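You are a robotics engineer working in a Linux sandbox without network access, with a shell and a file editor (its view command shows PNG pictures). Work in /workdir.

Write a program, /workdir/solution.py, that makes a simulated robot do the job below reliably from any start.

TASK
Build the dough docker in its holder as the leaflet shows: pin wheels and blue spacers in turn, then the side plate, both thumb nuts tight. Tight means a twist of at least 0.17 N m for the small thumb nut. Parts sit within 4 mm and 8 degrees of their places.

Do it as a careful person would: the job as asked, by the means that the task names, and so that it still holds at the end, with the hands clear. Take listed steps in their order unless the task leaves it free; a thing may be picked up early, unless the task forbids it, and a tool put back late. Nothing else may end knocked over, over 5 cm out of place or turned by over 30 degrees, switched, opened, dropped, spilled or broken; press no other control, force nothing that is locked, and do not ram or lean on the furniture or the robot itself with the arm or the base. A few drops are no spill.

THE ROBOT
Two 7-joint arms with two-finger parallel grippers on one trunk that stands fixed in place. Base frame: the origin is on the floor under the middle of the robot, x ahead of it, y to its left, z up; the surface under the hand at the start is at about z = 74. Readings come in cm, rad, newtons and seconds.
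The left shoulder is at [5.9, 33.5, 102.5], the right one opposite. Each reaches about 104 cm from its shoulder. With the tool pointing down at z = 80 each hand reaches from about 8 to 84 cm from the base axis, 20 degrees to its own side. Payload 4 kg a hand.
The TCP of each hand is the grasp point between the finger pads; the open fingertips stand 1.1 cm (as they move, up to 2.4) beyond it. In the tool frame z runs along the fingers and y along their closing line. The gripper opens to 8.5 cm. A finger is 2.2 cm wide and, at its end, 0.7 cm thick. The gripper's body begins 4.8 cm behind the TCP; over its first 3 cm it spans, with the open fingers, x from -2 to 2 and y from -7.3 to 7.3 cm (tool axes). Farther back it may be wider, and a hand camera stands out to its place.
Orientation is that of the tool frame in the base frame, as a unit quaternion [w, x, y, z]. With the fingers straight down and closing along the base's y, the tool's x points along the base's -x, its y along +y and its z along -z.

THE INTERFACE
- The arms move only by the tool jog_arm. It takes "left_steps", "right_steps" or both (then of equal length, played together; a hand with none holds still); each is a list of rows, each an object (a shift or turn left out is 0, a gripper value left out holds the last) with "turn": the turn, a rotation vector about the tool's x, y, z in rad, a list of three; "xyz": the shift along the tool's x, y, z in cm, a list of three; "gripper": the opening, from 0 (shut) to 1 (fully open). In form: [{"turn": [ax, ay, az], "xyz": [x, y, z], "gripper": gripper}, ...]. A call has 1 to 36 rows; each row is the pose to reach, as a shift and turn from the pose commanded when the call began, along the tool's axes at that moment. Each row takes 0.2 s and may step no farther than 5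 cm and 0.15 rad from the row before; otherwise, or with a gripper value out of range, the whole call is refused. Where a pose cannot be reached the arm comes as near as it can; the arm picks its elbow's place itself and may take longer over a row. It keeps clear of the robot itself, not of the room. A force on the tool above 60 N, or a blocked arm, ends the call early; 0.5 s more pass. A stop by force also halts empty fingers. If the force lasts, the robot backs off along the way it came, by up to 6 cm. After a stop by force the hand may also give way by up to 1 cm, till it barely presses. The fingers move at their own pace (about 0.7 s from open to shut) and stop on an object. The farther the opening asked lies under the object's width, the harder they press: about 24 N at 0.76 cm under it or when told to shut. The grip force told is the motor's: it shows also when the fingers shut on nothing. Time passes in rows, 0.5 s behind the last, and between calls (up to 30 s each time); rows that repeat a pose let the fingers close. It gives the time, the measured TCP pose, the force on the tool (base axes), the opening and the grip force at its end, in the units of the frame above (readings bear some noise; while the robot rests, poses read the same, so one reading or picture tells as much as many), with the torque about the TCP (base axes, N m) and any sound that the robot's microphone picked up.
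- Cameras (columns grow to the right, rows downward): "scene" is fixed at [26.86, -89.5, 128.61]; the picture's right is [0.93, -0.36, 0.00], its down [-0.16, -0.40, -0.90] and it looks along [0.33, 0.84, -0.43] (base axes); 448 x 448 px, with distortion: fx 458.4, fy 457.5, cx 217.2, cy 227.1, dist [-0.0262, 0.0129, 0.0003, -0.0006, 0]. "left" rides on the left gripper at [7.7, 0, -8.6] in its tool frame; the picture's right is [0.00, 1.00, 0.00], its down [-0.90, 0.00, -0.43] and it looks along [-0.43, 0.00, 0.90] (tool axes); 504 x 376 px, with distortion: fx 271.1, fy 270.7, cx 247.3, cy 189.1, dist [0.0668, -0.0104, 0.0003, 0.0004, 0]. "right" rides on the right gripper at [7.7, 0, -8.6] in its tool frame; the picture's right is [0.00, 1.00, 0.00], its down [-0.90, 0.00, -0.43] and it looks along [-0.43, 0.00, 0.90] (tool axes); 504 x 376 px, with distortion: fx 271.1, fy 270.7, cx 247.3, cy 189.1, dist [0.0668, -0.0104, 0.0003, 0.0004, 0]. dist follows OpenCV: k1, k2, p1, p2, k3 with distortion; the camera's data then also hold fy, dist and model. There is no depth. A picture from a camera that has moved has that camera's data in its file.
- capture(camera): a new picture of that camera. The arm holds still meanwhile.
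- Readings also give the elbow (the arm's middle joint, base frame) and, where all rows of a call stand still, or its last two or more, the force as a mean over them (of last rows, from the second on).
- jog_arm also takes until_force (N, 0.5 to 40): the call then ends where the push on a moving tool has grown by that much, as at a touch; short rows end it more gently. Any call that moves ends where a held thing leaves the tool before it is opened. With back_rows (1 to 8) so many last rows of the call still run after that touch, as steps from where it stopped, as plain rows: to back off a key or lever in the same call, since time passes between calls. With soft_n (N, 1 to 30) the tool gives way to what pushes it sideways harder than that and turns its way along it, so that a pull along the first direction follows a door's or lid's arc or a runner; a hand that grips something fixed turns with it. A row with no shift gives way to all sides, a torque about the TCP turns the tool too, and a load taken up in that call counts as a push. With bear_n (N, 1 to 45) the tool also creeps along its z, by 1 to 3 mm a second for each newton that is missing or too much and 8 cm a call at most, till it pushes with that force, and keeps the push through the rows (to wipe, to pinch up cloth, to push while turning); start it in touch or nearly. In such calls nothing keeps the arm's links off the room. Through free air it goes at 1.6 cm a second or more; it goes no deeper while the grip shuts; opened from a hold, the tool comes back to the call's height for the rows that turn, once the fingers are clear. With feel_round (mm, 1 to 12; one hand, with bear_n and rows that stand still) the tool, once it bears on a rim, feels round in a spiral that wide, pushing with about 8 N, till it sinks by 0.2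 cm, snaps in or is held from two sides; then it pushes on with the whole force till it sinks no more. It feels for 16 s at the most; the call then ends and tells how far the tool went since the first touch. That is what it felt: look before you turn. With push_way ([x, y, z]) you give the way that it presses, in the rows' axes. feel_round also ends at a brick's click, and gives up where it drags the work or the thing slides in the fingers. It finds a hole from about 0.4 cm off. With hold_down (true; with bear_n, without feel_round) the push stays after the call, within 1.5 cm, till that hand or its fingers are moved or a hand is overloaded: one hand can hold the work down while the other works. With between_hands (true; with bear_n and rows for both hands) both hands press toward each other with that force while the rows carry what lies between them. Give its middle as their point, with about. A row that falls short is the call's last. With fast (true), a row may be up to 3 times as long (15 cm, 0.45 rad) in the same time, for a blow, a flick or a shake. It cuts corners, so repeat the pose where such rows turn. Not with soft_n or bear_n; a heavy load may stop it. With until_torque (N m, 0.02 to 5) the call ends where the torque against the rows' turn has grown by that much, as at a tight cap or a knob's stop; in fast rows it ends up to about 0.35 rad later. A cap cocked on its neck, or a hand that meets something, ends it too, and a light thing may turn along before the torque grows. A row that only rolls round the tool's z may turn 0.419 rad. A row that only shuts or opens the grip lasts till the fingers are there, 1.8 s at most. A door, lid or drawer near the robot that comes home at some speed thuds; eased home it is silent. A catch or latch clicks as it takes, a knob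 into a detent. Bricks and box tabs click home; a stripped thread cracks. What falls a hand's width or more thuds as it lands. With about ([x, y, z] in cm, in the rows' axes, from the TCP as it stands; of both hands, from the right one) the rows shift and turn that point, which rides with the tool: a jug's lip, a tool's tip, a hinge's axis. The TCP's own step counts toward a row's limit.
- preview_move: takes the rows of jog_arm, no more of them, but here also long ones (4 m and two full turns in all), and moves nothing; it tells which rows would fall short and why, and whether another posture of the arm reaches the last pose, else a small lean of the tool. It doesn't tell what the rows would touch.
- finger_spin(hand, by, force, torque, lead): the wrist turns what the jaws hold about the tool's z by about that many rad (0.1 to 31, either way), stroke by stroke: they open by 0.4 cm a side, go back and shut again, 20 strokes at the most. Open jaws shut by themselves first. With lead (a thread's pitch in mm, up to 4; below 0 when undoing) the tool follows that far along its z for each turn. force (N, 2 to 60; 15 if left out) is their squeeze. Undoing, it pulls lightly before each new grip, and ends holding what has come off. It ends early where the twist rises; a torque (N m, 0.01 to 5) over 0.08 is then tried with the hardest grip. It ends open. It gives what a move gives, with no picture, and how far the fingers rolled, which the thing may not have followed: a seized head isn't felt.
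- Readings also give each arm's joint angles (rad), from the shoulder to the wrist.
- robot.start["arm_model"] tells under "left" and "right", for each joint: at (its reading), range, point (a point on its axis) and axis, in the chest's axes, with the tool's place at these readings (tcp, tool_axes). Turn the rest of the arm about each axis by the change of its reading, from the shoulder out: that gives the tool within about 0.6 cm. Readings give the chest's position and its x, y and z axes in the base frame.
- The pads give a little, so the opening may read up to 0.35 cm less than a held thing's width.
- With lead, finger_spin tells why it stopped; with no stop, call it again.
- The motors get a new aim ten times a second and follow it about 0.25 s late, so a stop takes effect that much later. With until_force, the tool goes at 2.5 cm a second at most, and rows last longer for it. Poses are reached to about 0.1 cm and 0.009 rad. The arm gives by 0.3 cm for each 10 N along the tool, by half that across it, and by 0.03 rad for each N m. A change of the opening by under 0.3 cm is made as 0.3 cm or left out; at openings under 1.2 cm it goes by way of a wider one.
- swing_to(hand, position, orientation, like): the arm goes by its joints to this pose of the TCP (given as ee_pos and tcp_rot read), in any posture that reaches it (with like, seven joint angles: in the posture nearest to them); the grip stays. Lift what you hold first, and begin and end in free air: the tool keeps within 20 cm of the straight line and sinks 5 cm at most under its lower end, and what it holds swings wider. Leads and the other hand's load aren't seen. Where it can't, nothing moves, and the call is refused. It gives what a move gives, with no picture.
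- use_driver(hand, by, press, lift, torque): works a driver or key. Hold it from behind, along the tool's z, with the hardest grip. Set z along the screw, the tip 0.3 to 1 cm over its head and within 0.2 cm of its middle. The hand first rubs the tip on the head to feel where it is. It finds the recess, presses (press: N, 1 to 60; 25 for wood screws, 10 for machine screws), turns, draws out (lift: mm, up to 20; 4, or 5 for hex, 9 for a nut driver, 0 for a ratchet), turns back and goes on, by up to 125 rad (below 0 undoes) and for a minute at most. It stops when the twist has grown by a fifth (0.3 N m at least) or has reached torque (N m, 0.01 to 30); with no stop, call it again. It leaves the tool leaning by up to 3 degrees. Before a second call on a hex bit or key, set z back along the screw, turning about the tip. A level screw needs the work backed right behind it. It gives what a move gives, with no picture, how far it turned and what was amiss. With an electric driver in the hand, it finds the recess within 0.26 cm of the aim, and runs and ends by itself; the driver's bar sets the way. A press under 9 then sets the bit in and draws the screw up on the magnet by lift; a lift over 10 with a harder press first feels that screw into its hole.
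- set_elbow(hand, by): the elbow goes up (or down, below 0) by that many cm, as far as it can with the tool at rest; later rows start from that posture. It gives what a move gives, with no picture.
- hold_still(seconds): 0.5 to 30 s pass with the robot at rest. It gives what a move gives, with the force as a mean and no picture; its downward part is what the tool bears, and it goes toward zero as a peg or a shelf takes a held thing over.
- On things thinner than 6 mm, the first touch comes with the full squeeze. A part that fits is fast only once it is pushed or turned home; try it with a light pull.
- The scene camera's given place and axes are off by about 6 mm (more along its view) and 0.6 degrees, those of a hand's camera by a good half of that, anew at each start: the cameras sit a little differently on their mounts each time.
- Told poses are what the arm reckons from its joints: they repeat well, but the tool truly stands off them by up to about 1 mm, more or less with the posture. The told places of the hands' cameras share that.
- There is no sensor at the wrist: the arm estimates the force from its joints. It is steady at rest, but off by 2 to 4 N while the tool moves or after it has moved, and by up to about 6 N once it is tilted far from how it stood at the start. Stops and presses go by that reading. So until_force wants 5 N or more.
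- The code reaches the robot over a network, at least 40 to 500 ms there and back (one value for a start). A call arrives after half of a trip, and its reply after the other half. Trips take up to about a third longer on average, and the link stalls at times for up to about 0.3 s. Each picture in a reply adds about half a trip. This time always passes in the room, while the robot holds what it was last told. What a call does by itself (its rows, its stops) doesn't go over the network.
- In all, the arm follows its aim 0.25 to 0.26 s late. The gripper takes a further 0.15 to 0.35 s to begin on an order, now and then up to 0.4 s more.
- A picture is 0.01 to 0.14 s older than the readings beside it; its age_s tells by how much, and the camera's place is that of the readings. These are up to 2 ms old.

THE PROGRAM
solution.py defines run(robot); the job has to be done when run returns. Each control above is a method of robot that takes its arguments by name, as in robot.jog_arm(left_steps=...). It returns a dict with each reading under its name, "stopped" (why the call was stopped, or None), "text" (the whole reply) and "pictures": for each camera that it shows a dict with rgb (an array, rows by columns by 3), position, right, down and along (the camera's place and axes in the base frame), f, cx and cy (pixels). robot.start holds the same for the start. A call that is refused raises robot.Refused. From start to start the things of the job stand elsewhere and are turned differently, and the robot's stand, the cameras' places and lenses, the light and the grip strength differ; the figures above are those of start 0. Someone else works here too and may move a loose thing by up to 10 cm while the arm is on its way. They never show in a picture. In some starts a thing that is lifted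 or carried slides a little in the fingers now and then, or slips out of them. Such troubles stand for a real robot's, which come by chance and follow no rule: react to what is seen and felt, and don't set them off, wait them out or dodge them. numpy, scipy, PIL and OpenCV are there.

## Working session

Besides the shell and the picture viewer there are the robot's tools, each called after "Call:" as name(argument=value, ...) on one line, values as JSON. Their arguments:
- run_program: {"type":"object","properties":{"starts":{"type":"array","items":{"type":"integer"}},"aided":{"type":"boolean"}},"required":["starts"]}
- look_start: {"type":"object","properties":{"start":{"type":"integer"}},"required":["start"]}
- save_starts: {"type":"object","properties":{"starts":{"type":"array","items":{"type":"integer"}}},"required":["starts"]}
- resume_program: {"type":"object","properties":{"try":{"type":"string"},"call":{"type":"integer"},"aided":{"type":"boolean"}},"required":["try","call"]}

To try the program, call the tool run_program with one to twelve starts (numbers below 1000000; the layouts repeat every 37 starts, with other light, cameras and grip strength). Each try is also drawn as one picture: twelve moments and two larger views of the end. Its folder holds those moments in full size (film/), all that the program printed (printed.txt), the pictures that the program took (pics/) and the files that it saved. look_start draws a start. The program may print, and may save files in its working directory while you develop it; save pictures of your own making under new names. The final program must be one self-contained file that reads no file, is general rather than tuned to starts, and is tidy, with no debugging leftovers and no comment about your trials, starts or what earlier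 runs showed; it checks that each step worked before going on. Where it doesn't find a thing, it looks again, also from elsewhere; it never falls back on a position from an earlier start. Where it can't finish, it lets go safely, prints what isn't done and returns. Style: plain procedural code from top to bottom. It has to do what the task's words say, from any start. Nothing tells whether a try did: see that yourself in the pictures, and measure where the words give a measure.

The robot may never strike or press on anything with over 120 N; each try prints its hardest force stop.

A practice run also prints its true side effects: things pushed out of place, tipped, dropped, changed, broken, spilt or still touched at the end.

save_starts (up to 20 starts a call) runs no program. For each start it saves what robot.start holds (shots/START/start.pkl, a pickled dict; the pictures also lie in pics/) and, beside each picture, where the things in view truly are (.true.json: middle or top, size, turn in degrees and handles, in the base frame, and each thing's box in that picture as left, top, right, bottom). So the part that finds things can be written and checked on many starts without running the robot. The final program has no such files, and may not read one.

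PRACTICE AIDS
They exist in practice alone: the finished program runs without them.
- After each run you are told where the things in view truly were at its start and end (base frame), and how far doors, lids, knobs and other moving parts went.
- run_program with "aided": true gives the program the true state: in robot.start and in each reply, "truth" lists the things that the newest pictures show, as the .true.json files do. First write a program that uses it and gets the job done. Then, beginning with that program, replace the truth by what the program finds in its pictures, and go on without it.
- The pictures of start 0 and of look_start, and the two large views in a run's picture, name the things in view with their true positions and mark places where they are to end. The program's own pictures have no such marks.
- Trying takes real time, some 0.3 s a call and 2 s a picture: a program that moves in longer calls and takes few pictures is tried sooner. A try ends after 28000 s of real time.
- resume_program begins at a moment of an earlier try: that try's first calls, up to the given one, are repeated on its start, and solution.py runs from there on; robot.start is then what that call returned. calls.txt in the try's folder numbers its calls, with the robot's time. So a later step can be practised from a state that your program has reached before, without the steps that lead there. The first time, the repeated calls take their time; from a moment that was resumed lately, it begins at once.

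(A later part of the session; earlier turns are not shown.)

View /workdir/tmp/a.png

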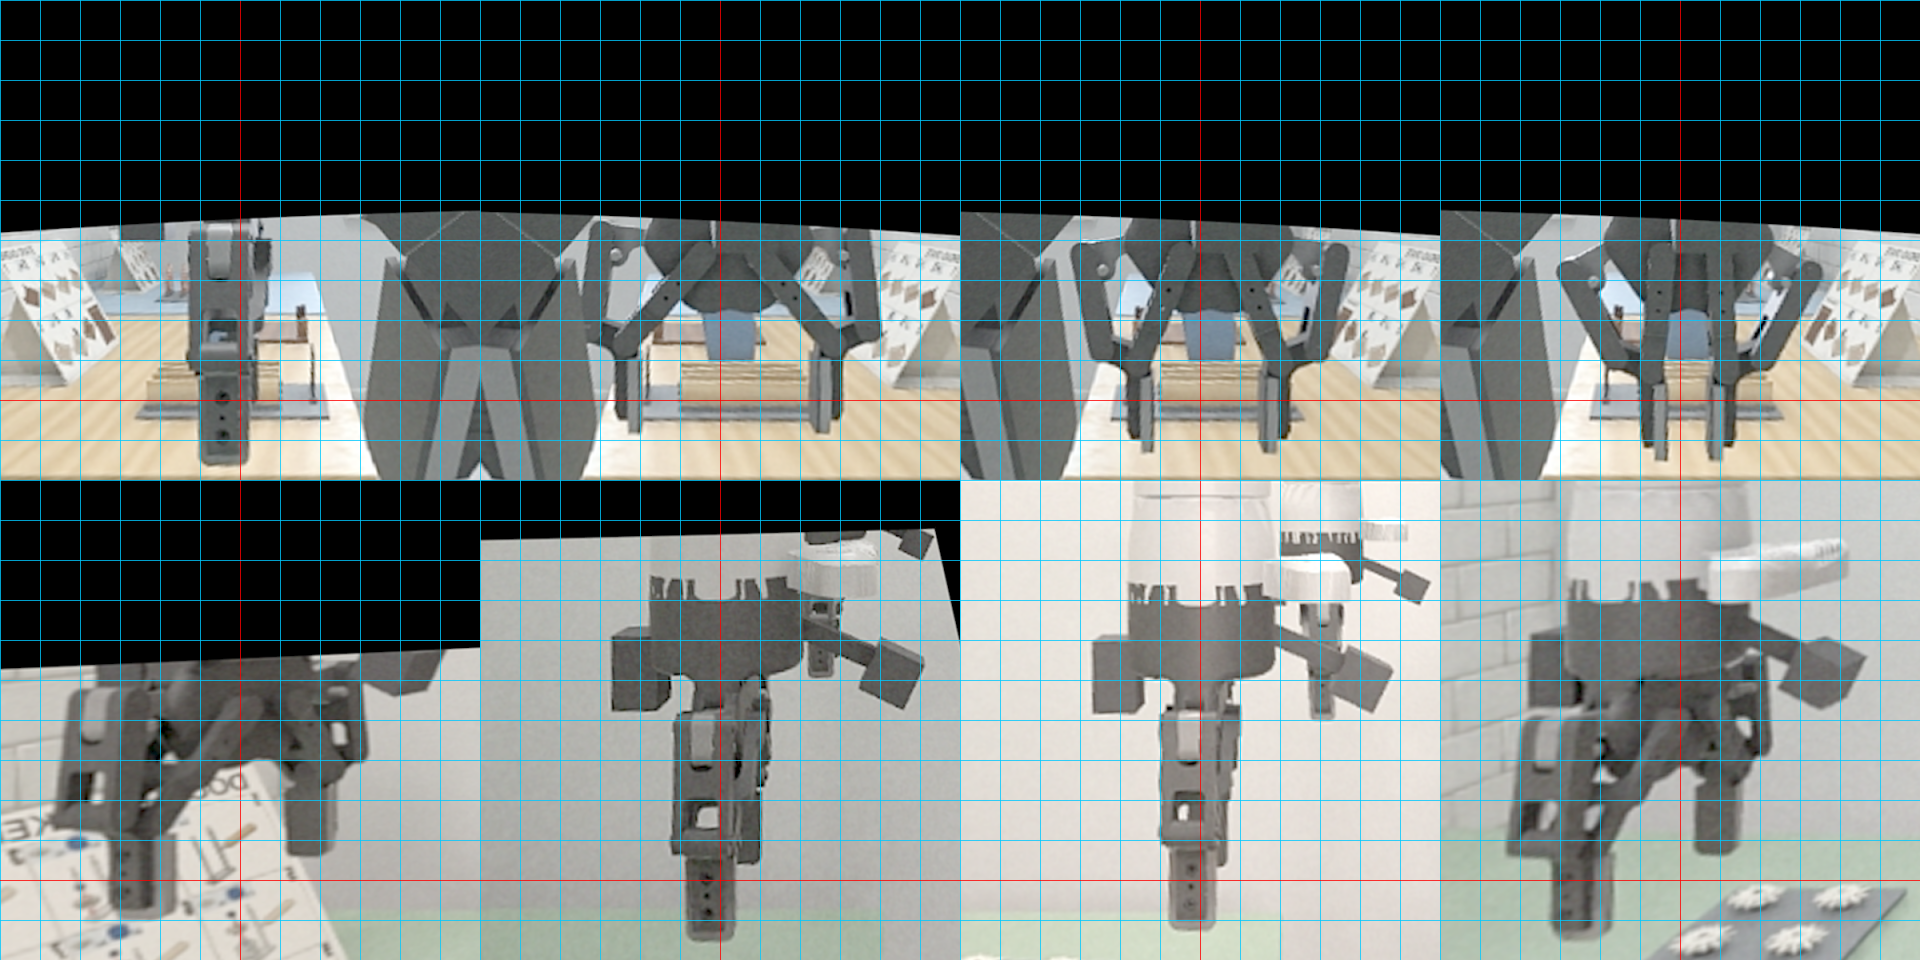

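```bash
cd /workdir; ls runs/010_start0/pics | head -5; cat runs/009_start0/pics/$(ls runs/009_start0/pics | grep right.json | head -1); echo; python3 - <<'E'
import json,pickle,glob,numpy as np
np.set_printoptions(precision=1,suppress=True,linewidth=200)
L={}
for s in range(37):
    st=pickle.load(open(f'shots/{s}/start.pkl','rb'))
    T={}
    for c in ('scene','left','right'):
        for t in json.load(open(f'shots/{s}/pics/000_{c}.true.json'))['things']:
            T[(t['name'],tuple(t['centre']))]=t
    L[s]=list(T.values())
    g=lambda n:[t for t in L[s] if t['name']==n]
    F=g('docker frame')
    print(s,'F',F[0]['centre'][:2] if F else None,'n',len(g('pin wheel')),len(g('spacer ring')),len(g('side plate')),'W',np.mean([t['centre'] for t in g('pin wheel')],0)[:2],'S',np.mean([t['centre'] for t in g('spacer ring')],0)[:2],'N',[(t['centre'],t['tilt']) for t in g('small thumb nut')],np.array(st['left_ee_pos']),np.array(st['right_ee_pos']),set(t['name'] for t in L[s])-{'pin wheel','spacer ring','side plate','small thumb nut','docker frame'} or '')
pickle.dump(L,open('tmp/layouts.pkl','wb'))
E
```

```text
341_scene.json
341_scene.png
346_scene.json
346_scene.png
351_scene.json
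{"position": [59.43, -39.88, 86.54], "right": [0.0035, -1.0, 0.0006], "down": [-0.9054, -0.0029, 0.4246], "along": [-0.4246, -0.002, -0.9054], "f": 271.1, "cx": 247.3, "cy": 189.1, "fy": 270.7, "dist": [0.0668, -0.0104, 0.0003, 0.0004, 0], "model": "radial", "age_s": 0.104}
0 F [59.5, 4.3] n 6 6 1 W [58.7 35.2] S [ 54.1 -22. ] N [([51.8, -39.9, 75.7], 0), ([73.8, -43.5, 74.7], 0)] [ 49.7  22.1 104.6] [ 42.8 -16.8 114.3] 
1 F None n 6 6 1 W [58.6 11.5] S [ 69.8 -42.5] N [([81.2, -38.3, 74.7], 0), ([60.0, -67.5, 74.7], 0)] [ 44.8  10.4 109.1] [ 44.6 -31.1 110.6] {'parts board'}
2 F None n 6 6 1 W [67.2 30.8] S [ 64.5 -26.2] N [([63.0, -52.2, 74.7], 0), ([81.9, -42.0, 74.7], 0)] [ 41.4  19.9 114.3] [ 48.2 -25.1 108. ] {'parts board'}
3 F [54.5, -5.7] n 6 6 1 W [57.1 26.7] S [ 52.3 -33.1] N [([49.1, -43.4, 75.7], 0), ([67.5, -27.3, 74.7], 0)] [ 44.2  12.8 109.5] [ 41.6 -19.6 107.3] 
4 F [74.5, -0.7] n 6 6 1 W [71.2 28.3] S [ 71.8 -26.7] N [([81.6, -48.7, 74.7], 0), ([92.5, -42.8, 74.7], 0)] [ 31.5  56.7 105.6] [ 43.3 -15.4 109.7] 
5 F [59.5, -5.7] n 6 6 1 W [61.2 26. ] S [ 58.8 -37.5] N [([75.4, -41.2, 74.7], 0), ([40.3, -35.8, 74.7], 0)] [ 43.7  14.4 113.1] [ 38.9 -24.6 115.2] 
6 F None n 6 6 1 W [53.5 31.6] S [ 63.8 -22.6] N [([44.4, -15.7, 74.7], 0), ([72.8, -39.3, 75.7], 0)] [ 46.8  27.7 108.5] [ 41.8 -19.3 111.7] {'parts board'}
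7 F [64.5, -10.7] n 6 6 1 W [70.3 17.3] S [ 67.5 -37.2] N [([45.5, -45.4, 74.7], 0), ([45.4, -10.5, 74.7], 0)] [ 45.7  59.  102.6] [ 46.8 -27.7 108.5] 
8 F [64.5, -10.7] n 6 6 1 W [64.  21.1] S [ 58.4 -40.1] N [([77.1, -22.4, 74.7], 0), ([51.8, -13.5, 74.7], 0)] [ 45.3   8.2 107. ] [ 43.5 -32.6 112.8] 
9 F None n 6 6 1 W [58. 20.] S [ 64.  -42.6] N [([45.8, -45.7, 74.7], 0), ([51.6, -28.3, 74.7], 0)] [ 44.8  10.2 106.2] [ 43.3 -32.9 107.4] {'parts board'}
10 F [74.5, -15.7] n 6 6 1 W [73.9 16. ] S [ 72.6 -47.8] N [([64.8, -63.1, 75.7], 0), ([72.7, -62.1, 75.7], 0)] [ 54.3   3.4 108.1] [ 38.2 -25.6 115.2] 
11 F [54.5, -10.7] n 6 6 1 W [54.4 16.2] S [ 57.9 -38.6] N [([53.2, -60.9, 75.2], 90), ([63.5, -53.8, 75.7], 0)] [ 45.9   3.7 115.6] [ 45.7 -29.3 110. ] 
12 F [59.5, -0.7] n 6 6 1 W [57.5 27.6] S [ 65.8 -29.7] N [([65.8, -46.6, 75.7], 0), ([54.9, -37.4, 75.7], 0)] [ 44.1  13.1 108.6] [ 42.9 -16.5 114.1] 
13 F [69.5, -5.7] n 6 6 1 W [74.2 24.7] S [ 72.9 -33.5] N [([80.2, -46.8, 75.7], 0), ([53.0, -36.2, 74.7], 0)] [ 42.3  18.1 107.6] [ 47.7 -25.9 105.5] 
14 F [64.5, -10.7] n 6 6 1 W [68.7 20.8] S [ 68.7 -41.5] N [([59.0, -61.0, 75.7], 0), ([51.3, -16.1, 74.7], 0)] [ 43.8  13.9 107.9] [ 40.  -22.7 111.8] 
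15 F [69.5, -15.7] n 6 6 1 W [72.7 15.8] S [ 69.8 -42.5] N [([87.0, -32.9, 74.7], 0), ([50.4, -62.2, 74.7], 0)] [ 53.9   6.9 109.4] [ 45.6 -29.6 108.5] 
16 F None n 6 6 1 W [71.5 24. ] S [ 74.  -36.7] N [([58.5, -48.6, 75.2], 90), ([54.0, -42.0, 74.7], 0)] [ 43.   15.9 106.3] [ 42.1 -18.5 111. ] {'parts board'}
17 F [64.5, -0.7] n 6 6 1 W [57.3 30.9] S [ 69.4 -29.9] N [([50.7, -41.5, 74.7], 0), ([72.1, -19.8, 75.2], 90)] [ 43.8  13.9 106. ] [ 47.5 -26.4 107.3] 
18 F [64.5, -10.7] n 6 6 1 W [64.2 20.2] S [ 58.3 -41.4] N [([70.8, -57.0, 75.1], 58), ([59.9, -53.4, 75.7], 0)] [ 45.1   8.8 110.3] [ 39.6 -23.5 111.4] 
19 F None n 6 6 1 W [56.6 16.4] S [ 48.3 -45.2] N [([49.4, -64.1, 75.7], 0), ([64.3, -32.3, 74.7], 0)] [ 45.9  -0.1 114.1] [ 43.6 -40.3 108.6] {'parts board'}
20 F None n 6 6 1 W [70.2 20.8] S [ 71.5 -40.4] N [([50.2, -23.4, 74.7], 0), ([59.7, -30.7, 75.1], 60)] [ 45.4  59.2 105.1] [ 36.8 -27.6 113.8] 
21 F [54.5, -15.7] n 6 6 1 W [57.8 15.6] S [ 51.8 -47.1] N [([45.3, -65.2, 75.7], 0), ([66.8, -58.1, 74.7], 0)] [ 45.3   7.8 108. ] [ 40.5 -36.2 108.5] 
22 F None n 6 6 1 W [63.7 12.9] S [ 69.8 -42.5] N [([79.8, -66.8, 74.7], 0), ([56.2, -57.2, 75.1], 61)] [ 54.3   3.  110.2] [ 47.5 -43.  105.5] {'parts board'}
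23 F [69.5, -15.7] n 6 6 1 W [66.6 13.8] S [ 75.7 -43.6] N [([52.1, -21.3, 74.7], 0), ([55.7, -46.7, 74.7], 0)] [ 54.2   4.  106.1] [ 45.  -30.5 106.7] 
24 F None n 6 6 1 W [58.6 24.7] S [ 58.2 -34.9] N [([71.6, -42.2, 74.7], 0), ([71.9, -34.1, 74.7], 0)] [ 43.7  14.2 109. ] [ 44.6 -31.1 104.8] {'parts board'}
25 F [59.5, -10.7] n 6 6 1 W [57.4 19.8] S [ 59.9 -42.2] N [([49.9, -24.8, 74.7], 0), ([80.9, -44.0, 74.7], 0)] [ 45.4   7.5 105.4] [ 45.9 -29.1 109.3] 
26 F [59.5, 4.3] n 6 6 1 W [50.9 35.2] S [ 62.3 -22. ] N [([61.9, -41.0, 75.7], 0), ([52.1, -14.4, 75.7], 0)] [ 50.1  21.  106. ] [ 44.8 -10.3 111.7] 
27 F None n 6 6 1 W [73.9 29.3] S [ 64.  -29.6] N [([55.3, -9.1, 74.7], 0), ([79.6, -17.7, 74.7], 0)] [ 41.6  19.6 108.3] [ 48.6 -24.1 106.8] {'parts board'}
28 F [54.5, 4.3] n 6 6 1 W [55.  32.1] S [ 53.8 -23.9] N [([37.6, -25.0, 74.7], 0), ([66.0, -26.7, 74.7], 0)] [ 39.7  23.1 111.8] [ 42.7 -17.  112.1] 
29 F [59.5, -0.7] n 6 6 1 W [57.2 27.4] S [ 58.2 -31.5] N [([76.3, -38.5, 74.7], 0), ([49.9, -8.9, 74.7], 0)] [ 36.5   9.1 114.2] [ 41.8 -19.1 108.9] 
30 F None n 6 6 1 W [66.8 33. ] S [ 56.8 -23.9] N [([69.0, -27.9, 74.7], 0), ([68.6, -17.7, 74.7], 0)] [ 40.1  22.5 114.8] [ 41.9 -18.8 111.2] {'parts board'}
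31 F None n 6 6 1 W [65.7 23.4] S [ 62.1 -35.8] N [([81.2, -35.0, 74.7], 0), ([54.7, -8.2, 74.7], 0)] [ 45.    9.8 106.3] [ 49.8 -35.1 105.8] {'parts board'}
32 F [64.5, 4.3] n 6 6 1 W [67.3 34.2] S [ 72.7 -27.6] N [([45.0, -29.3, 74.7], 0), ([49.8, 6.8, 74.7], 0)] [ 40.1  22.4 111.2] [ 43.8 -13.8 109.1] 
33 F [69.5, -0.7] n 6 6 1 W [68.3 26.7] S [ 72.2 -30.3] N [([50.9, -31.7, 74.7], 0), ([53.8, -12.6, 74.7], 0)] [ 42.9  16.6 106. ] [ 42.6 -17.2 114.7] 
34 F [69.5, -10.7] n 6 6 1 W [63.9 19.8] S [ 63.6 -39.1] N [([81.9, -25.6, 74.7], 0), ([56.2, -55.3, 75.7], 0)] [ 45.5   6.6 112.3] [ 39.2 -24.  113.4] 
35 F [64.5, -0.7] n 6 6 1 W [64.8 28.6] S [ 63.  -26.7] N [([79.1, -26.5, 74.7], 0), ([54.4, -47.9, 75.7], 0)] [ 42.5  17.5 106.5] [ 42.7 -17.  106.4] 
36 F None n 6 6 1 W [71.5 21.4] S [ 65.5 -31.3] N [([67.8, -59.0, 74.7], 0), ([72.3, -45.5, 75.2], 71)] [ 42.6  17.3 108.2] [ 46.8 -27.6 105.1] {'parts board'}
```

```bash
mkdir -p /workdir/src; cd /workdir; cat > src/a_motion.py <<'E'
"""Builds the dough docker: wheels and spacers in turn, the side plate, both thumb nuts.

Lengths are in cm and angles in rad. A pose is a 4 x 4 matrix in the base frame.
"""
from types import SimpleNamespace

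import cv2
import numpy as np
from scipy import ndimage
from scipy.optimize import least_squares
from scipy.spatial.transform import Rotation

UP = np.array([0.0, 0.0, 1.0])
TABLE, BOARD, HOLDER = 74.0, 75.0, 75.8     # heights of what parts can lie on; pegs are as high as the holder
POST = 5.2                                  # from the axle to the post, along the frame's y
ROD_END, STUD_END = 88.9, 90.7              # heights of the rods' shoulders and of their studs' tips

SHOULDER = {'left': np.array([6.0, 33.0, 102.5]), 'right': np.array([6.0, -33.0, 102.5])}
REST = {'left': np.array([36.0, 38.0, 106.0]), 'right': np.array([36.0, -42.0, 106.0])}
UPPER_ARM, FOREARM, HAND = 42.08, 31.43, 30.95
REACH = 71.0                                # shoulder to wrist, with a reserve
FULL_WIDTH = 8.52
CAMERA = np.array([7.7, 0.0, -8.6])         # in the tool frame
GAZE = np.array([-0.26, 0.0, 0.966])        # a line of sight that passes above the fingers


# ---------------------------------------------------------------- geometry

def unit(v):
    return v / (np.linalg.norm(v, axis=-1, keepdims=True) + 1e-12)


def wrap(angle, period=2 * np.pi):
    return (angle + period / 2) % period - period / 2


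def rot(vector):
    return Rotation.from_rotvec(vector).as_matrix()


def pose(position, axes=np.eye(3)):
    matrix = np.eye(4)
    matrix[:3, :3], matrix[:3, 3] = axes, position
    return matrix


def inverse(matrix):
    return np.linalg.inv(matrix)


def apply(matrix, points):
    return np.asarray(points, float) @ matrix[:3, :3].T + matrix[:3, 3]


def shifted(matrix, by):
    return pose(matrix[:3, 3] + by, matrix[:3, :3])


def turned(matrix, vector, point):
    """The pose turned by a rotation vector about a point."""
    turn = rot(vector)
    return pose(point + turn @ (matrix[:3, 3] - point), turn @ matrix[:3, :3])


def compass(angle):
    return np.array([np.cos(angle), np.sin(angle), 0.0])


def heading(vector):
    return np.arctan2(vector[1], vector[0])


def ring(radius, z, count=32):
    angles = np.arange(count) * 2 * np.pi / count
    return np.c_[radius * np.cos(angles), radius * np.sin(angles), np.full(count, z)]


def grid(*ranges):
    return np.stack(np.meshgrid(*ranges, indexing='ij'), -1).reshape(-1, len(ranges)).astype(float)


# ---------------------------------------------------------------- the arm and its room

def attitude(yaw, lean):
    """Tool axes: fingers down, camera toward yaw, then the fingers swung out toward lean by its length."""
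    return rot(np.cross(lean, UP)) @ rot(yaw * UP) @ np.diag([1.0, -1.0, -1.0])


def wrist(tool):
    return tool[:3, 3] - HAND * tool[:3, 2]


def bearing(hand, point):
    return heading(point - SHOULDER[hand])


def yaw_and_lean(hand, tool):
    """The inverse of attitude, with the yaw counted from where the wrist is untwisted."""
    fingers = tool[:3, 2]
    lean = np.arccos(np.clip(-fingers[2], -1, 1)) * compass(heading(fingers))
    ahead = bearing(hand, wrist(tool))
    return ahead + wrap(heading(rot(np.cross(UP, lean)) @ tool[:3, 0]) - ahead), lean


def reachable(hand, tool, reach=REACH):
    arm = wrist(tool) - SHOULDER[hand]
    length = np.linalg.norm(arm)
    if not 28 < length <= reach or np.hypot(*arm[:2]) < 18:
        return False
    along = (length ** 2 + FOREARM ** 2 - UPPER_ARM ** 2) / (2 * length)
    forearm = along * unit(arm) - np.sqrt(FOREARM ** 2 - along ** 2) * unit(UP - arm * arm[2] / length ** 2)
    twist = yaw_and_lean(hand, tool)[0] - heading(arm)
    return unit(forearm) @ tool[:3, 2] > np.cos(1.9) and abs(twist) < 2.6


def fingertip(width):
    """How far the fingertips stand beyond the TCP."""
    return np.sqrt(5.75 ** 2 - (width / 2 - 0.57) ** 2) - 3.3


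def hand_boxes(width):
    """The hand as boxes in the tool frame, for y >= 0: lowest and highest corners."""
    tip, side = fingertip(width), width / 2
    return np.array([
        [[-1.1, side, tip - 3.9], [1.1, side + 0.75, tip]],
        [[-0.9, side, tip - 4.5], [0.9, side + 1.35, tip - 0.6]],
        [[-1.8, side, tip - 5.5], [1.8, side + 3.2, tip - 3.9]],
        [[-2.0, side / 2, -4.8], [2.0, max(side + 3.4, 5.6), tip - 5.0]],
        [[-2.0, 0.0, -10.0], [2.0, 7.1, -4.8]],
        [[-5.7, 0.0, -HAND - 4], [4.5, 4.5, -8.4]],
        [[4.0, 0.0, -12.2], [10.2, 2.0, -8.3]],
        [[4.0, 0.0, -17.0], [8.5, 4.7, -13.5]]])


def clearance(tool, width, balls):
    """The least gap between the hand and obstacles given as rows of x, y, z and radius."""
    points = (balls[:, :3] - tool[:3, 3]) @ tool[:3, :3]
    points[:, 1] = np.abs(points[:, 1])
    boxes = hand_boxes(width)
    outside = np.maximum(np.maximum(boxes[:, :1] - points, points - boxes[:, 1:]), 0)
    return (np.sqrt((outside ** 2).sum(-1)) - balls[:, 3]).min(initial=99.0)


def lowest(tool, width):
    """The height of each of the hand's boxes at its lowest corner."""
    boxes, (x, y, z) = hand_boxes(width), tool[2, :3]
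    return tool[2, 3] + (boxes[..., 0] * x).min(1) - boxes[:, 1, 1] * abs(y) + (boxes[..., 2] * z).min(1)


def balls(points, radius):
    return np.c_[points, np.full(len(points), radius)]


def obstacles(job, leave_out=None):
    """The frame with what is on it, its holder, the leaflet and the loose parts."""
    found = [job.leaflet]
    if job.frame is not None:
        rod, stud = np.arange(77, ROD_END - 0.3, 0.5), np.arange(ROD_END, STUD_END - 0.2, 0.25)
        for points, radius in ((grid([0], [0, POST], rod), 0.6),
                               (grid([0], [0, POST], stud), 0.3),
                               (grid([0], np.arange(7, 17.1, 0.7), [83]), 1.4),
                               (grid([-1.5, 0, 1.5], [12, 13.5, 15], np.arange(76, 83.6, 1)), 0.8),
                               (grid([-1.5, 0, 1.5], np.arange(-1.5, 7, 1), [76.4]), 0.6),
                               (grid(np.arange(-5.5, 5.6, 1), np.arange(-5.5, 17.6, 1), [HOLDER - 0.5]), 0.6)):
            found.append(balls(apply(job.frame, points), radius))
    for part in job.loose + job.built:
        if part is not leave_out:
            found.append(balls(apply(part.pose, KINDS[part.kind].filling), KINDS[part.kind].height / 2))
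    return np.vstack(found)


# ---------------------------------------------------------------- moving

def measured(job, hand):
    w, x, y, z = job.reply[hand + '_tcp_rot']
    return pose(job.reply[hand + '_ee_pos'], Rotation.from_quat([x, y, z, w]).as_matrix())


def line(hand, start, goal, step=4.0):
    """Poses from start to goal, a row apart."""
    (yaw0, lean0), (yaw1, lean1) = yaw_and_lean(hand, start), yaw_and_lean(hand, goal)
    shift = goal[:3, 3] - start[:3, 3]
    turn = np.hypot(yaw1 - yaw0, np.linalg.norm(lean1 - lean0))
    count = int(np.ceil(max(np.linalg.norm(shift) / step, turn / 0.125, 1e-3)))
    return [pose(start[:3, 3] + shift * s, attitude(yaw0 + (yaw1 - yaw0) * s, lean0 + (lean1 - lean0) * s))
            for s in np.arange(1, count + 1) / count]


def follow(job, hand, poses, width=None, **options):
    """Plays the poses as rows. Tells whether the hand arrived."""
    poses = list(poses)
    while poses:
        back, rows = inverse(job.aim[hand]), []
        while poses and len(rows) < 36:
            step = back @ poses[0]
            turn = Rotation.from_matrix(step[:3, :3]).as_rotvec()
            if np.linalg.norm(turn) > 2.7:
                break
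            rows.append({'xyz': step[:3, 3].tolist(), 'turn': turn.tolist()})
            if width is not None:
                rows[-1]['gripper'] = width / FULL_WIDTH
            job.aim[hand] = poses.pop(0)
        job.reply = job.robot.jog_arm(**{hand + '_steps': rows}, **options)
        miss = inverse(job.aim[hand]) @ measured(job, hand)
        if job.reply['stopped'] or np.linalg.norm(miss[:3, 3]) > 0.9 or np.trace(miss[:3, :3]) < 2.995:
            job.aim[hand] = measured(job, hand)
            return False
    return True


def move(job, hand, goal, step=4.0, **options):
    return follow(job, hand, line(hand, job.aim[hand], goal, step) + [goal], **options)


def opening(job, hand):
    return min(max(job.reply[hand + '_width'], 0.0), FULL_WIDTH)


def set_fingers(job, hand, width):
    job.reply = job.robot.jog_arm(**{hand + '_steps': [{'gripper': max(width, 0.0) / FULL_WIDTH}]})
    if job.reply['stopped']:
        job.aim[hand] = measured(job, hand)
    return opening(job, hand)


def rest_pose(hand):
    ahead = bearing(hand, REST[hand])
    return pose(REST[hand], attitude(ahead, 0.3 * compass(ahead)))


def untwist(job, hand, tool):
    """Swings the arm, through free air, into the posture with the elbow up and the wrist straight."""
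    x, y, z, w = Rotation.from_matrix(tool[:3, :3]).as_quat()
    job.reply = job.robot.swing_to(hand=hand, position=tool[:3, 3].tolist(), orientation=[w, x, y, z],
                                   like=[0, 0.4, 0, 1.4, 0, 1.3, 0])
    job.aim[hand] = measured(job, hand) if job.reply['stopped'] else tool


def raised(hand, tool, height):
    """The pose lifted till the TCP is that high, and drawn back as far as reach demands."""
    tool = shifted(tool, max(height - tool[2, 3], 0) * UP)
    for _ in range(30):
        if np.linalg.norm(wrist(tool) - SHOULDER[hand]) <= REACH:
            break
        tool = shifted(tool, -0.7 * compass(bearing(hand, wrist(tool))))
    return tool


def travel(job, hand, goal, load=None, width=None):
    """Goes to the goal by the lowest way that clears everything. load: the held part's pose in the tool frame."""
    things, start, now = obstacles(job), job.aim[hand], opening(job, hand)

    def gap(tool):
        gaps = [clearance(tool, w, things) for w in {now, now if width is None else width}]
        if load is not None:
            gaps.append((np.linalg.norm(things[:, :3] - (tool @ load)[:3, 3], axis=1) - things[:, 3]).min() - 2.7)
        return min(gaps + [lowest(tool, now).min() - HOLDER])

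    ways = [[goal]]
    ways += [[raised(hand, start, z), raised(hand, goal, z), goal] for z in (86, 92, 96, 99, 103, 107)]
    ways += [[raised(hand, start, z), rest_pose(hand), raised(hand, goal, z), goal] for z in (86, 99)]
    wanted, best = min(2.5, gap(start), gap(goal)) - 0.15, None
    for corners in ways:
        poses = []
        for before, corner in zip([start] + corners, corners):
            if not np.allclose(before, corner, atol=1e-3) or corner is goal:
                poses += line(hand, before, corner) + [corner]
        closer = [(a + b) / 2 for a, b in zip([start] + poses, poses)]
        margin = min(map(gap, poses + closer)) - 5 * (not all(reachable(hand, p, REACH + 1.5) for p in poses))
        if best is None or margin > best[0]:
            best = margin, poses
        if margin >= wanted:
            break
    return follow(job, hand, best[1], width)


def viewpoint(job, hand, target, distance, turn=0.0, tilt=0.0):
    """A pose from which the hand's camera sees the target, leaning out no more than it has to."""
    things, ahead = obstacles(job), bearing(hand, target)
    for farther in (0, 3, 6, 10, 15, 20):
        for more in (0, 0.08, 0.16, 0.24, 0.32, 0.4, 0.5, 0.6, 0.7, 0.8, 0.9, 1.0, -0.15, -0.3, -0.5):
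            axes = attitude(ahead + turn, min(tilt + more, 1.3) * compass(ahead))
            tool = pose(target - axes @ (CAMERA + (distance + farther) * GAZE), axes)
            if (reachable(hand, tool) and lowest(tool, FULL_WIDTH).min() > HOLDER + 3
                    and clearance(tool, FULL_WIDTH, things) > 2.5):
                return tool
    return None
E
cat src/a_motion.py > solution.py; cat >> solution.py <<'E'

import pickle, time
KINDS={}
def run(robot):
    t0=time.time()
    job=SimpleNamespace(robot=robot,reply=robot.start,aim={},frame=None,leaflet=np.zeros((0,4)),loose=[],built=[])
    T={}; D=[]
    def note(r):
        for t in r.get('truth') or []:
            key=[k for k in T if k[0]==t['name'] and np.linalg.norm(np.array(k[1])-t['centre'])<0.5]
            T[key[0] if key else (t['name'],tuple(t['centre']))]=t
    note(robot.start)
    def shot(h,tag):
        r=robot.capture(camera=h); note(r)
        rep={k:v for k,v in job.reply.items() if k not in('pictures','text','truth')}
        D.append({'p':r['pictures'][h],'h':h,'tag':tag,'aim':job.aim[h],'r':rep,'truth':r.get('truth')})
        print(tag,h,job.reply['time'],round(time.time()-t0),job.aim[h][:3,3].round(1),((measured(job,h)-job.aim[h])[:3,3]*10).round(1),np.round(job.reply[h+'_joint angles'],2),job.reply['stopped'] or '')
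    def look(h,tag,target,dist,turn,tilt):
        v=viewpoint(job,h,np.array(target,float),dist,turn,tilt)
        if v is None: print('no view',tag); return
        if not travel(job,h,v): print('FAILED travel')
        shot(h,tag)
    get=lambda n:[np.array(t['centre']) for t in T.values() if t['name']==n]
    job.leaflet=balls(grid([75],[0],[80]),1)
    for h in ('left','right'): untwist(job,h,rest_pose(h))
    for h,spots in (('right',((42,-48),(60,-50),(58,-18),(42,-15))),):
        for x,y in spots:
            g=raised(h,pose([x,y,108],attitude(0,0.52*compass(0))),108); move(job,h,g); shot(h,'survey')
    F=get('docker frame')[0]; A=np.array([F[0],F[1]-8.3,0]); job.frame=pose(A)
    job.leaflet=balls(np.array([[A[0]+18+(z-74)*.25,A[1]+y,z] for y in range(-24,22,2) for z in range(74,102,2)]),1)
    h='right'
    for turn,tilt in ((-1.2,0),(0,.6),(1.2,0)): look(h,'spacers',np.mean(get('spacer ring'),0),20,turn,tilt)
    look(h,'plate',get('side plate')[0],20,0,0.2)
    for n in get('small thumb nut'):
        for turn,tilt in ((0.0,0),(0.6,.8)): look(h,'nut',n,19,turn,tilt)
    for turn,tilt in ((-1.2,0),(0,.9),(1.2,0)): look(h,'frame',A+[0,2.6,87],19,turn,tilt)
    travel(job,h,rest_pose(h))
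    h='left'
    for x,y in ((42,32),(58,32),(52,5)):
        g=raised(h,pose([x,y,108],attitude(0,0.52*compass(0))),108); move(job,h,g); shot(h,'survey')
    for turn,tilt in ((-1.2,0),(0,.6),(1.2,0)): look(h,'wheels',np.mean(get('pin wheel'),0),24,turn,tilt)
    for turn,tilt in ((-1.2,0),(0,.9),(1.2,0)): look(h,'frame',A+[0,2.6,87],19,turn,tilt)
    travel(job,h,rest_pose(h))
    pickle.dump({'views':D,'things':list(T.values())},open('data.pkl','wb'))
E
cat > tmp/mock.py <<'E'
import numpy as np, pickle, sys
from scipy.spatial.transform import Rotation as Rot
L=pickle.load(open('/workdir/tmp/layouts.pkl','rb'))
class Refused(Exception): pass
class Mock:
    Refused=Refused
    def __init__(s,n):
        s.start=pickle.load(open(f'/workdir/shots/{n}/start.pkl','rb')); s.start['truth']=L[n]; s.T={}; s.w={'left':8.52,'right':8.52}; s.t=0; s.n=n
        for h in s.w:
            q=s.start[h+'_tcp_rot']; T=np.eye(4); T[:3,:3]=Rot.from_quat([q[1],q[2],q[3],q[0]]).as_matrix(); T[:3,3]=s.start[h+'_ee_pos']; s.T[h]=T
    def reply(s):
        r={'time':round(s.t,1),'stopped':None,'text':''}
        for h in s.w:
            q=Rot.from_matrix(s.T[h][:3,:3]).as_quat(); r[h+'_tcp_rot']=[q[3],*q[:3]]; r[h+'_ee_pos']=list(s.T[h][:3,3]); r[h+'_width']=s.w[h]; r[h+'_joint angles']=[0]*7
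        return r
    def swing_to(s,hand,position,orientation,like=None):
        q=orientation; T=np.eye(4); T[:3,:3]=Rot.from_quat([q[1],q[2],q[3],q[0]]).as_matrix(); T[:3,3]=position; s.T[hand]=T; s.t+=8; return s.reply()
    def jog_arm(s,**k):
        for h in s.w:
            rows=k.get(h+'_steps')
            if not rows: continue
            assert 1<=len(rows)<=36
            P=np.eye(4)
            for r in rows:
                Q=np.eye(4); Q[:3,:3]=Rot.from_rotvec(r.get('turn',[0,0,0])).as_matrix(); Q[:3,3]=r.get('xyz',[0,0,0])
                v=Rot.from_matrix(P[:3,:3].T@Q[:3,:3]).as_rotvec()
                assert np.linalg.norm(Q[:3,3]-P[:3,3])<=5 and (np.linalg.norm(v)<=0.15 or (np.linalg.norm(v[:2])<1e-6 and abs(v[2])<.419)),v
                P=Q
                if 'gripper' in r: assert 0<=r['gripper']<=1; s.w[h]=r['gripper']*8.52
            s.T[h]=s.T[h]@P; s.t+=.2*len(rows)+.8
        return s.reply()
    def capture(s,camera): return {'pictures':{camera:None},'truth':L[s.n]}
E
cd tmp; python3 - <<'E'
import sys; sys.path[:0]=['/workdir','/workdir/tmp']
import solution,mock
for s in (10,28): solution.run(mock.Mock(s))
E
```

```text
survey right 17.8 0 [ 42. -48. 108.] [0. 0. 0.] [0 0 0 0 0 0 0] 
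survey right 19.8 0 [ 60. -50. 108.] [0. 0. 0.] [0 0 0 0 0 0 0] 
survey right 22.6 0 [ 58. -18. 108.] [-0.  0.  0.] [0 0 0 0 0 0 0] 
survey right 24.6 0 [ 42. -15. 108.] [0. 0. 0.] [0 0 0 0 0 0 0] 
spacers right 28.2 0 [ 72.2 -45.3  86.9] [-0.  0.  0.] [0 0 0 0 0 0 0] 
spacers right 31.4 0 [ 64.7 -46.   83.6] [-0. -0.  0.] [0 0 0 0 0 0 0] 
spacers right 34.6 0 [ 71.2 -49.9  86.9] [-0. -0.  0.] [0 0 0 0 0 0 0] 
plate right 37.6 0 [ 59.3 -44.   86.1] [-0. -0.  0.] [0 0 0 0 0 0 0] 
nut right 39.6 0 [ 62.3 -61.8  85.5] [-0.  0. -0.] [0 0 0 0 0 0 0] 
nut right 42.2 0 [ 57.2 -61.   82.1] [-0.  0. -0.] [0 0 0 0 0 0 0] 
nut right 44.6 0 [ 69.5 -60.7  85.2] [-0.  0. -0.] [0 0 0 0 0 0 0] 
nut right 47.0 0 [ 65.  -60.4  82.1] [-0.  0. -0.] [0 0 0 0 0 0 0] 
frame right 51.0 0 [ 72.3 -19.2  96.6] [-0.  0. -0.] [0 0 0 0 0 0 0] 
frame right 54.4 0 [ 65.3 -23.   90.9] [-0.  0. -0.] [0 0 0 0 0 0 0] 
frame right 57.8 0 [ 73.2 -24.2  96.6] [-0.  0. -0.] [0 0 0 0 0 0 0] 
survey left 63.2 0 [ 42.  32. 108.] [ 0. -0.  0.] [0 0 0 0 0 0 0] 
survey left 65.0 0 [ 58.  32. 108.] [ 0. -0.  0.] [0 0 0 0 0 0 0] 
survey left 67.4 0 [ 52.   5. 108.] [-0. -0.  0.] [0 0 0 0 0 0 0] 
wheels left 71.0 0 [72.5 17.7 90.8] [ 0. -0.  0.] [0 0 0 0 0 0 0] 
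wheels left 74.2 0 [64.7 18.3 87.5] [ 0. -0.  0.] [0 0 0 0 0 0 0] 
wheels left 77.4 0 [71.9 15.1 90.8] [ 0. -0.  0.] [0 0 0 0 0 0 0] 
frame left 83.8 0 [ 71.8 -15.9  95.1] [-0.  0.  0.] [0 0 0 0 0 0 0] 
frame left 87.0 0 [ 67.2 -15.6  90.9] [-0.  0.  0.] [0 0 0 0 0 0 0] 
frame left 90.2 0 [ 68.6 -20.   95.1] [-0.  0.  0.] [0 0 0 0 0 0 0] 
survey right 17.8 0 [ 42. -48. 108.] [0. 0. 0.] [0 0 0 0 0 0 0] 
survey right 19.8 0 [ 60. -50. 108.] [0. 0. 0.] [0 0 0 0 0 0 0] 
survey right 22.6 0 [ 58. -18. 108.] [-0.  0.  0.] [0 0 0 0 0 0 0] 
survey right 24.6 0 [ 42. -15. 108.] [0. 0. 0.] [0 0 0 0 0 0 0] 
spacers right 27.6 0 [ 52.4 -21.7  86.9] [-0.  0.  0.] [0 0 0 0 0 0 0] 
spacers right 30.8 0 [ 47.  -25.2  84.8] [0. 0. 0.] [0 0 0 0 0 0 0] 
spacers right 34.0 0 [ 53.3 -26.3  86.9] [-0.  0.  0.] [0 0 0 0 0 0 0] 
plate right 37.0 0 [ 40.  -25.2  86.1] [-0. -0.  0.] [0 0 0 0 0 0 0] 
nut right 38.4 0 [ 34.9 -25.7  84.5] [-0. -0.  0.] [0 0 0 0 0 0 0] 
no view nut
nut right 40.8 0 [ 62.5 -27.1  84.2] [0. 0. 0.] [0 0 0 0 0 0 0] 
nut right 43.0 0 [ 59.5 -28.9  82.2] [0. 0. 0.] [0 0 0 0 0 0 0] 
frame right 47.6 0 [52.3  0.2 96.8] [ 0. -0.  0.] [0 0 0 0 0 0 0] 
frame right 51.0 0 [47.2 -6.1 92.3] [ 0. -0.  0.] [0 0 0 0 0 0 0] 
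frame right 54.4 0 [55.1 -4.1 96.8] [0. 0. 0.] [0 0 0 0 0 0 0] 
survey left 60.4 0 [ 42.  32. 108.] [ 0. -0.  0.] [0 0 0 0 0 0 0] 
survey left 62.2 0 [ 58.  32. 108.] [ 0. -0.  0.] [0 0 0 0 0 0 0] 
survey left 64.6 0 [ 52.   5. 108.] [-0. -0.  0.] [0 0 0 0 0 0 0] 
wheels left 67.8 0 [54.5 33.5 90.9] [-0.  0.  0.] [0 0 0 0 0 0 0] 
wheels left 71.0 0 [47.3 32.3 88.8] [-0.  0.  0.] [0 0 0 0 0 0 0] 
wheels left 74.2 0 [54.4 30.8 90.9] [-0.  0.  0.] [0 0 0 0 0 0 0] 
frame left 80.8 0 [55.2  1.3 96.8] [-0. -0.  0.] [0 0 0 0 0 0 0] 
frame left 84.2 0 [47.4  3.6 92.3] [-0.  0.  0.] [0 0 0 0 0 0 0] 
frame left 87.6 0 [52.2 -2.9 96.8] [-0. -0.  0.] [0 0 0 0 0 0 0] 
```

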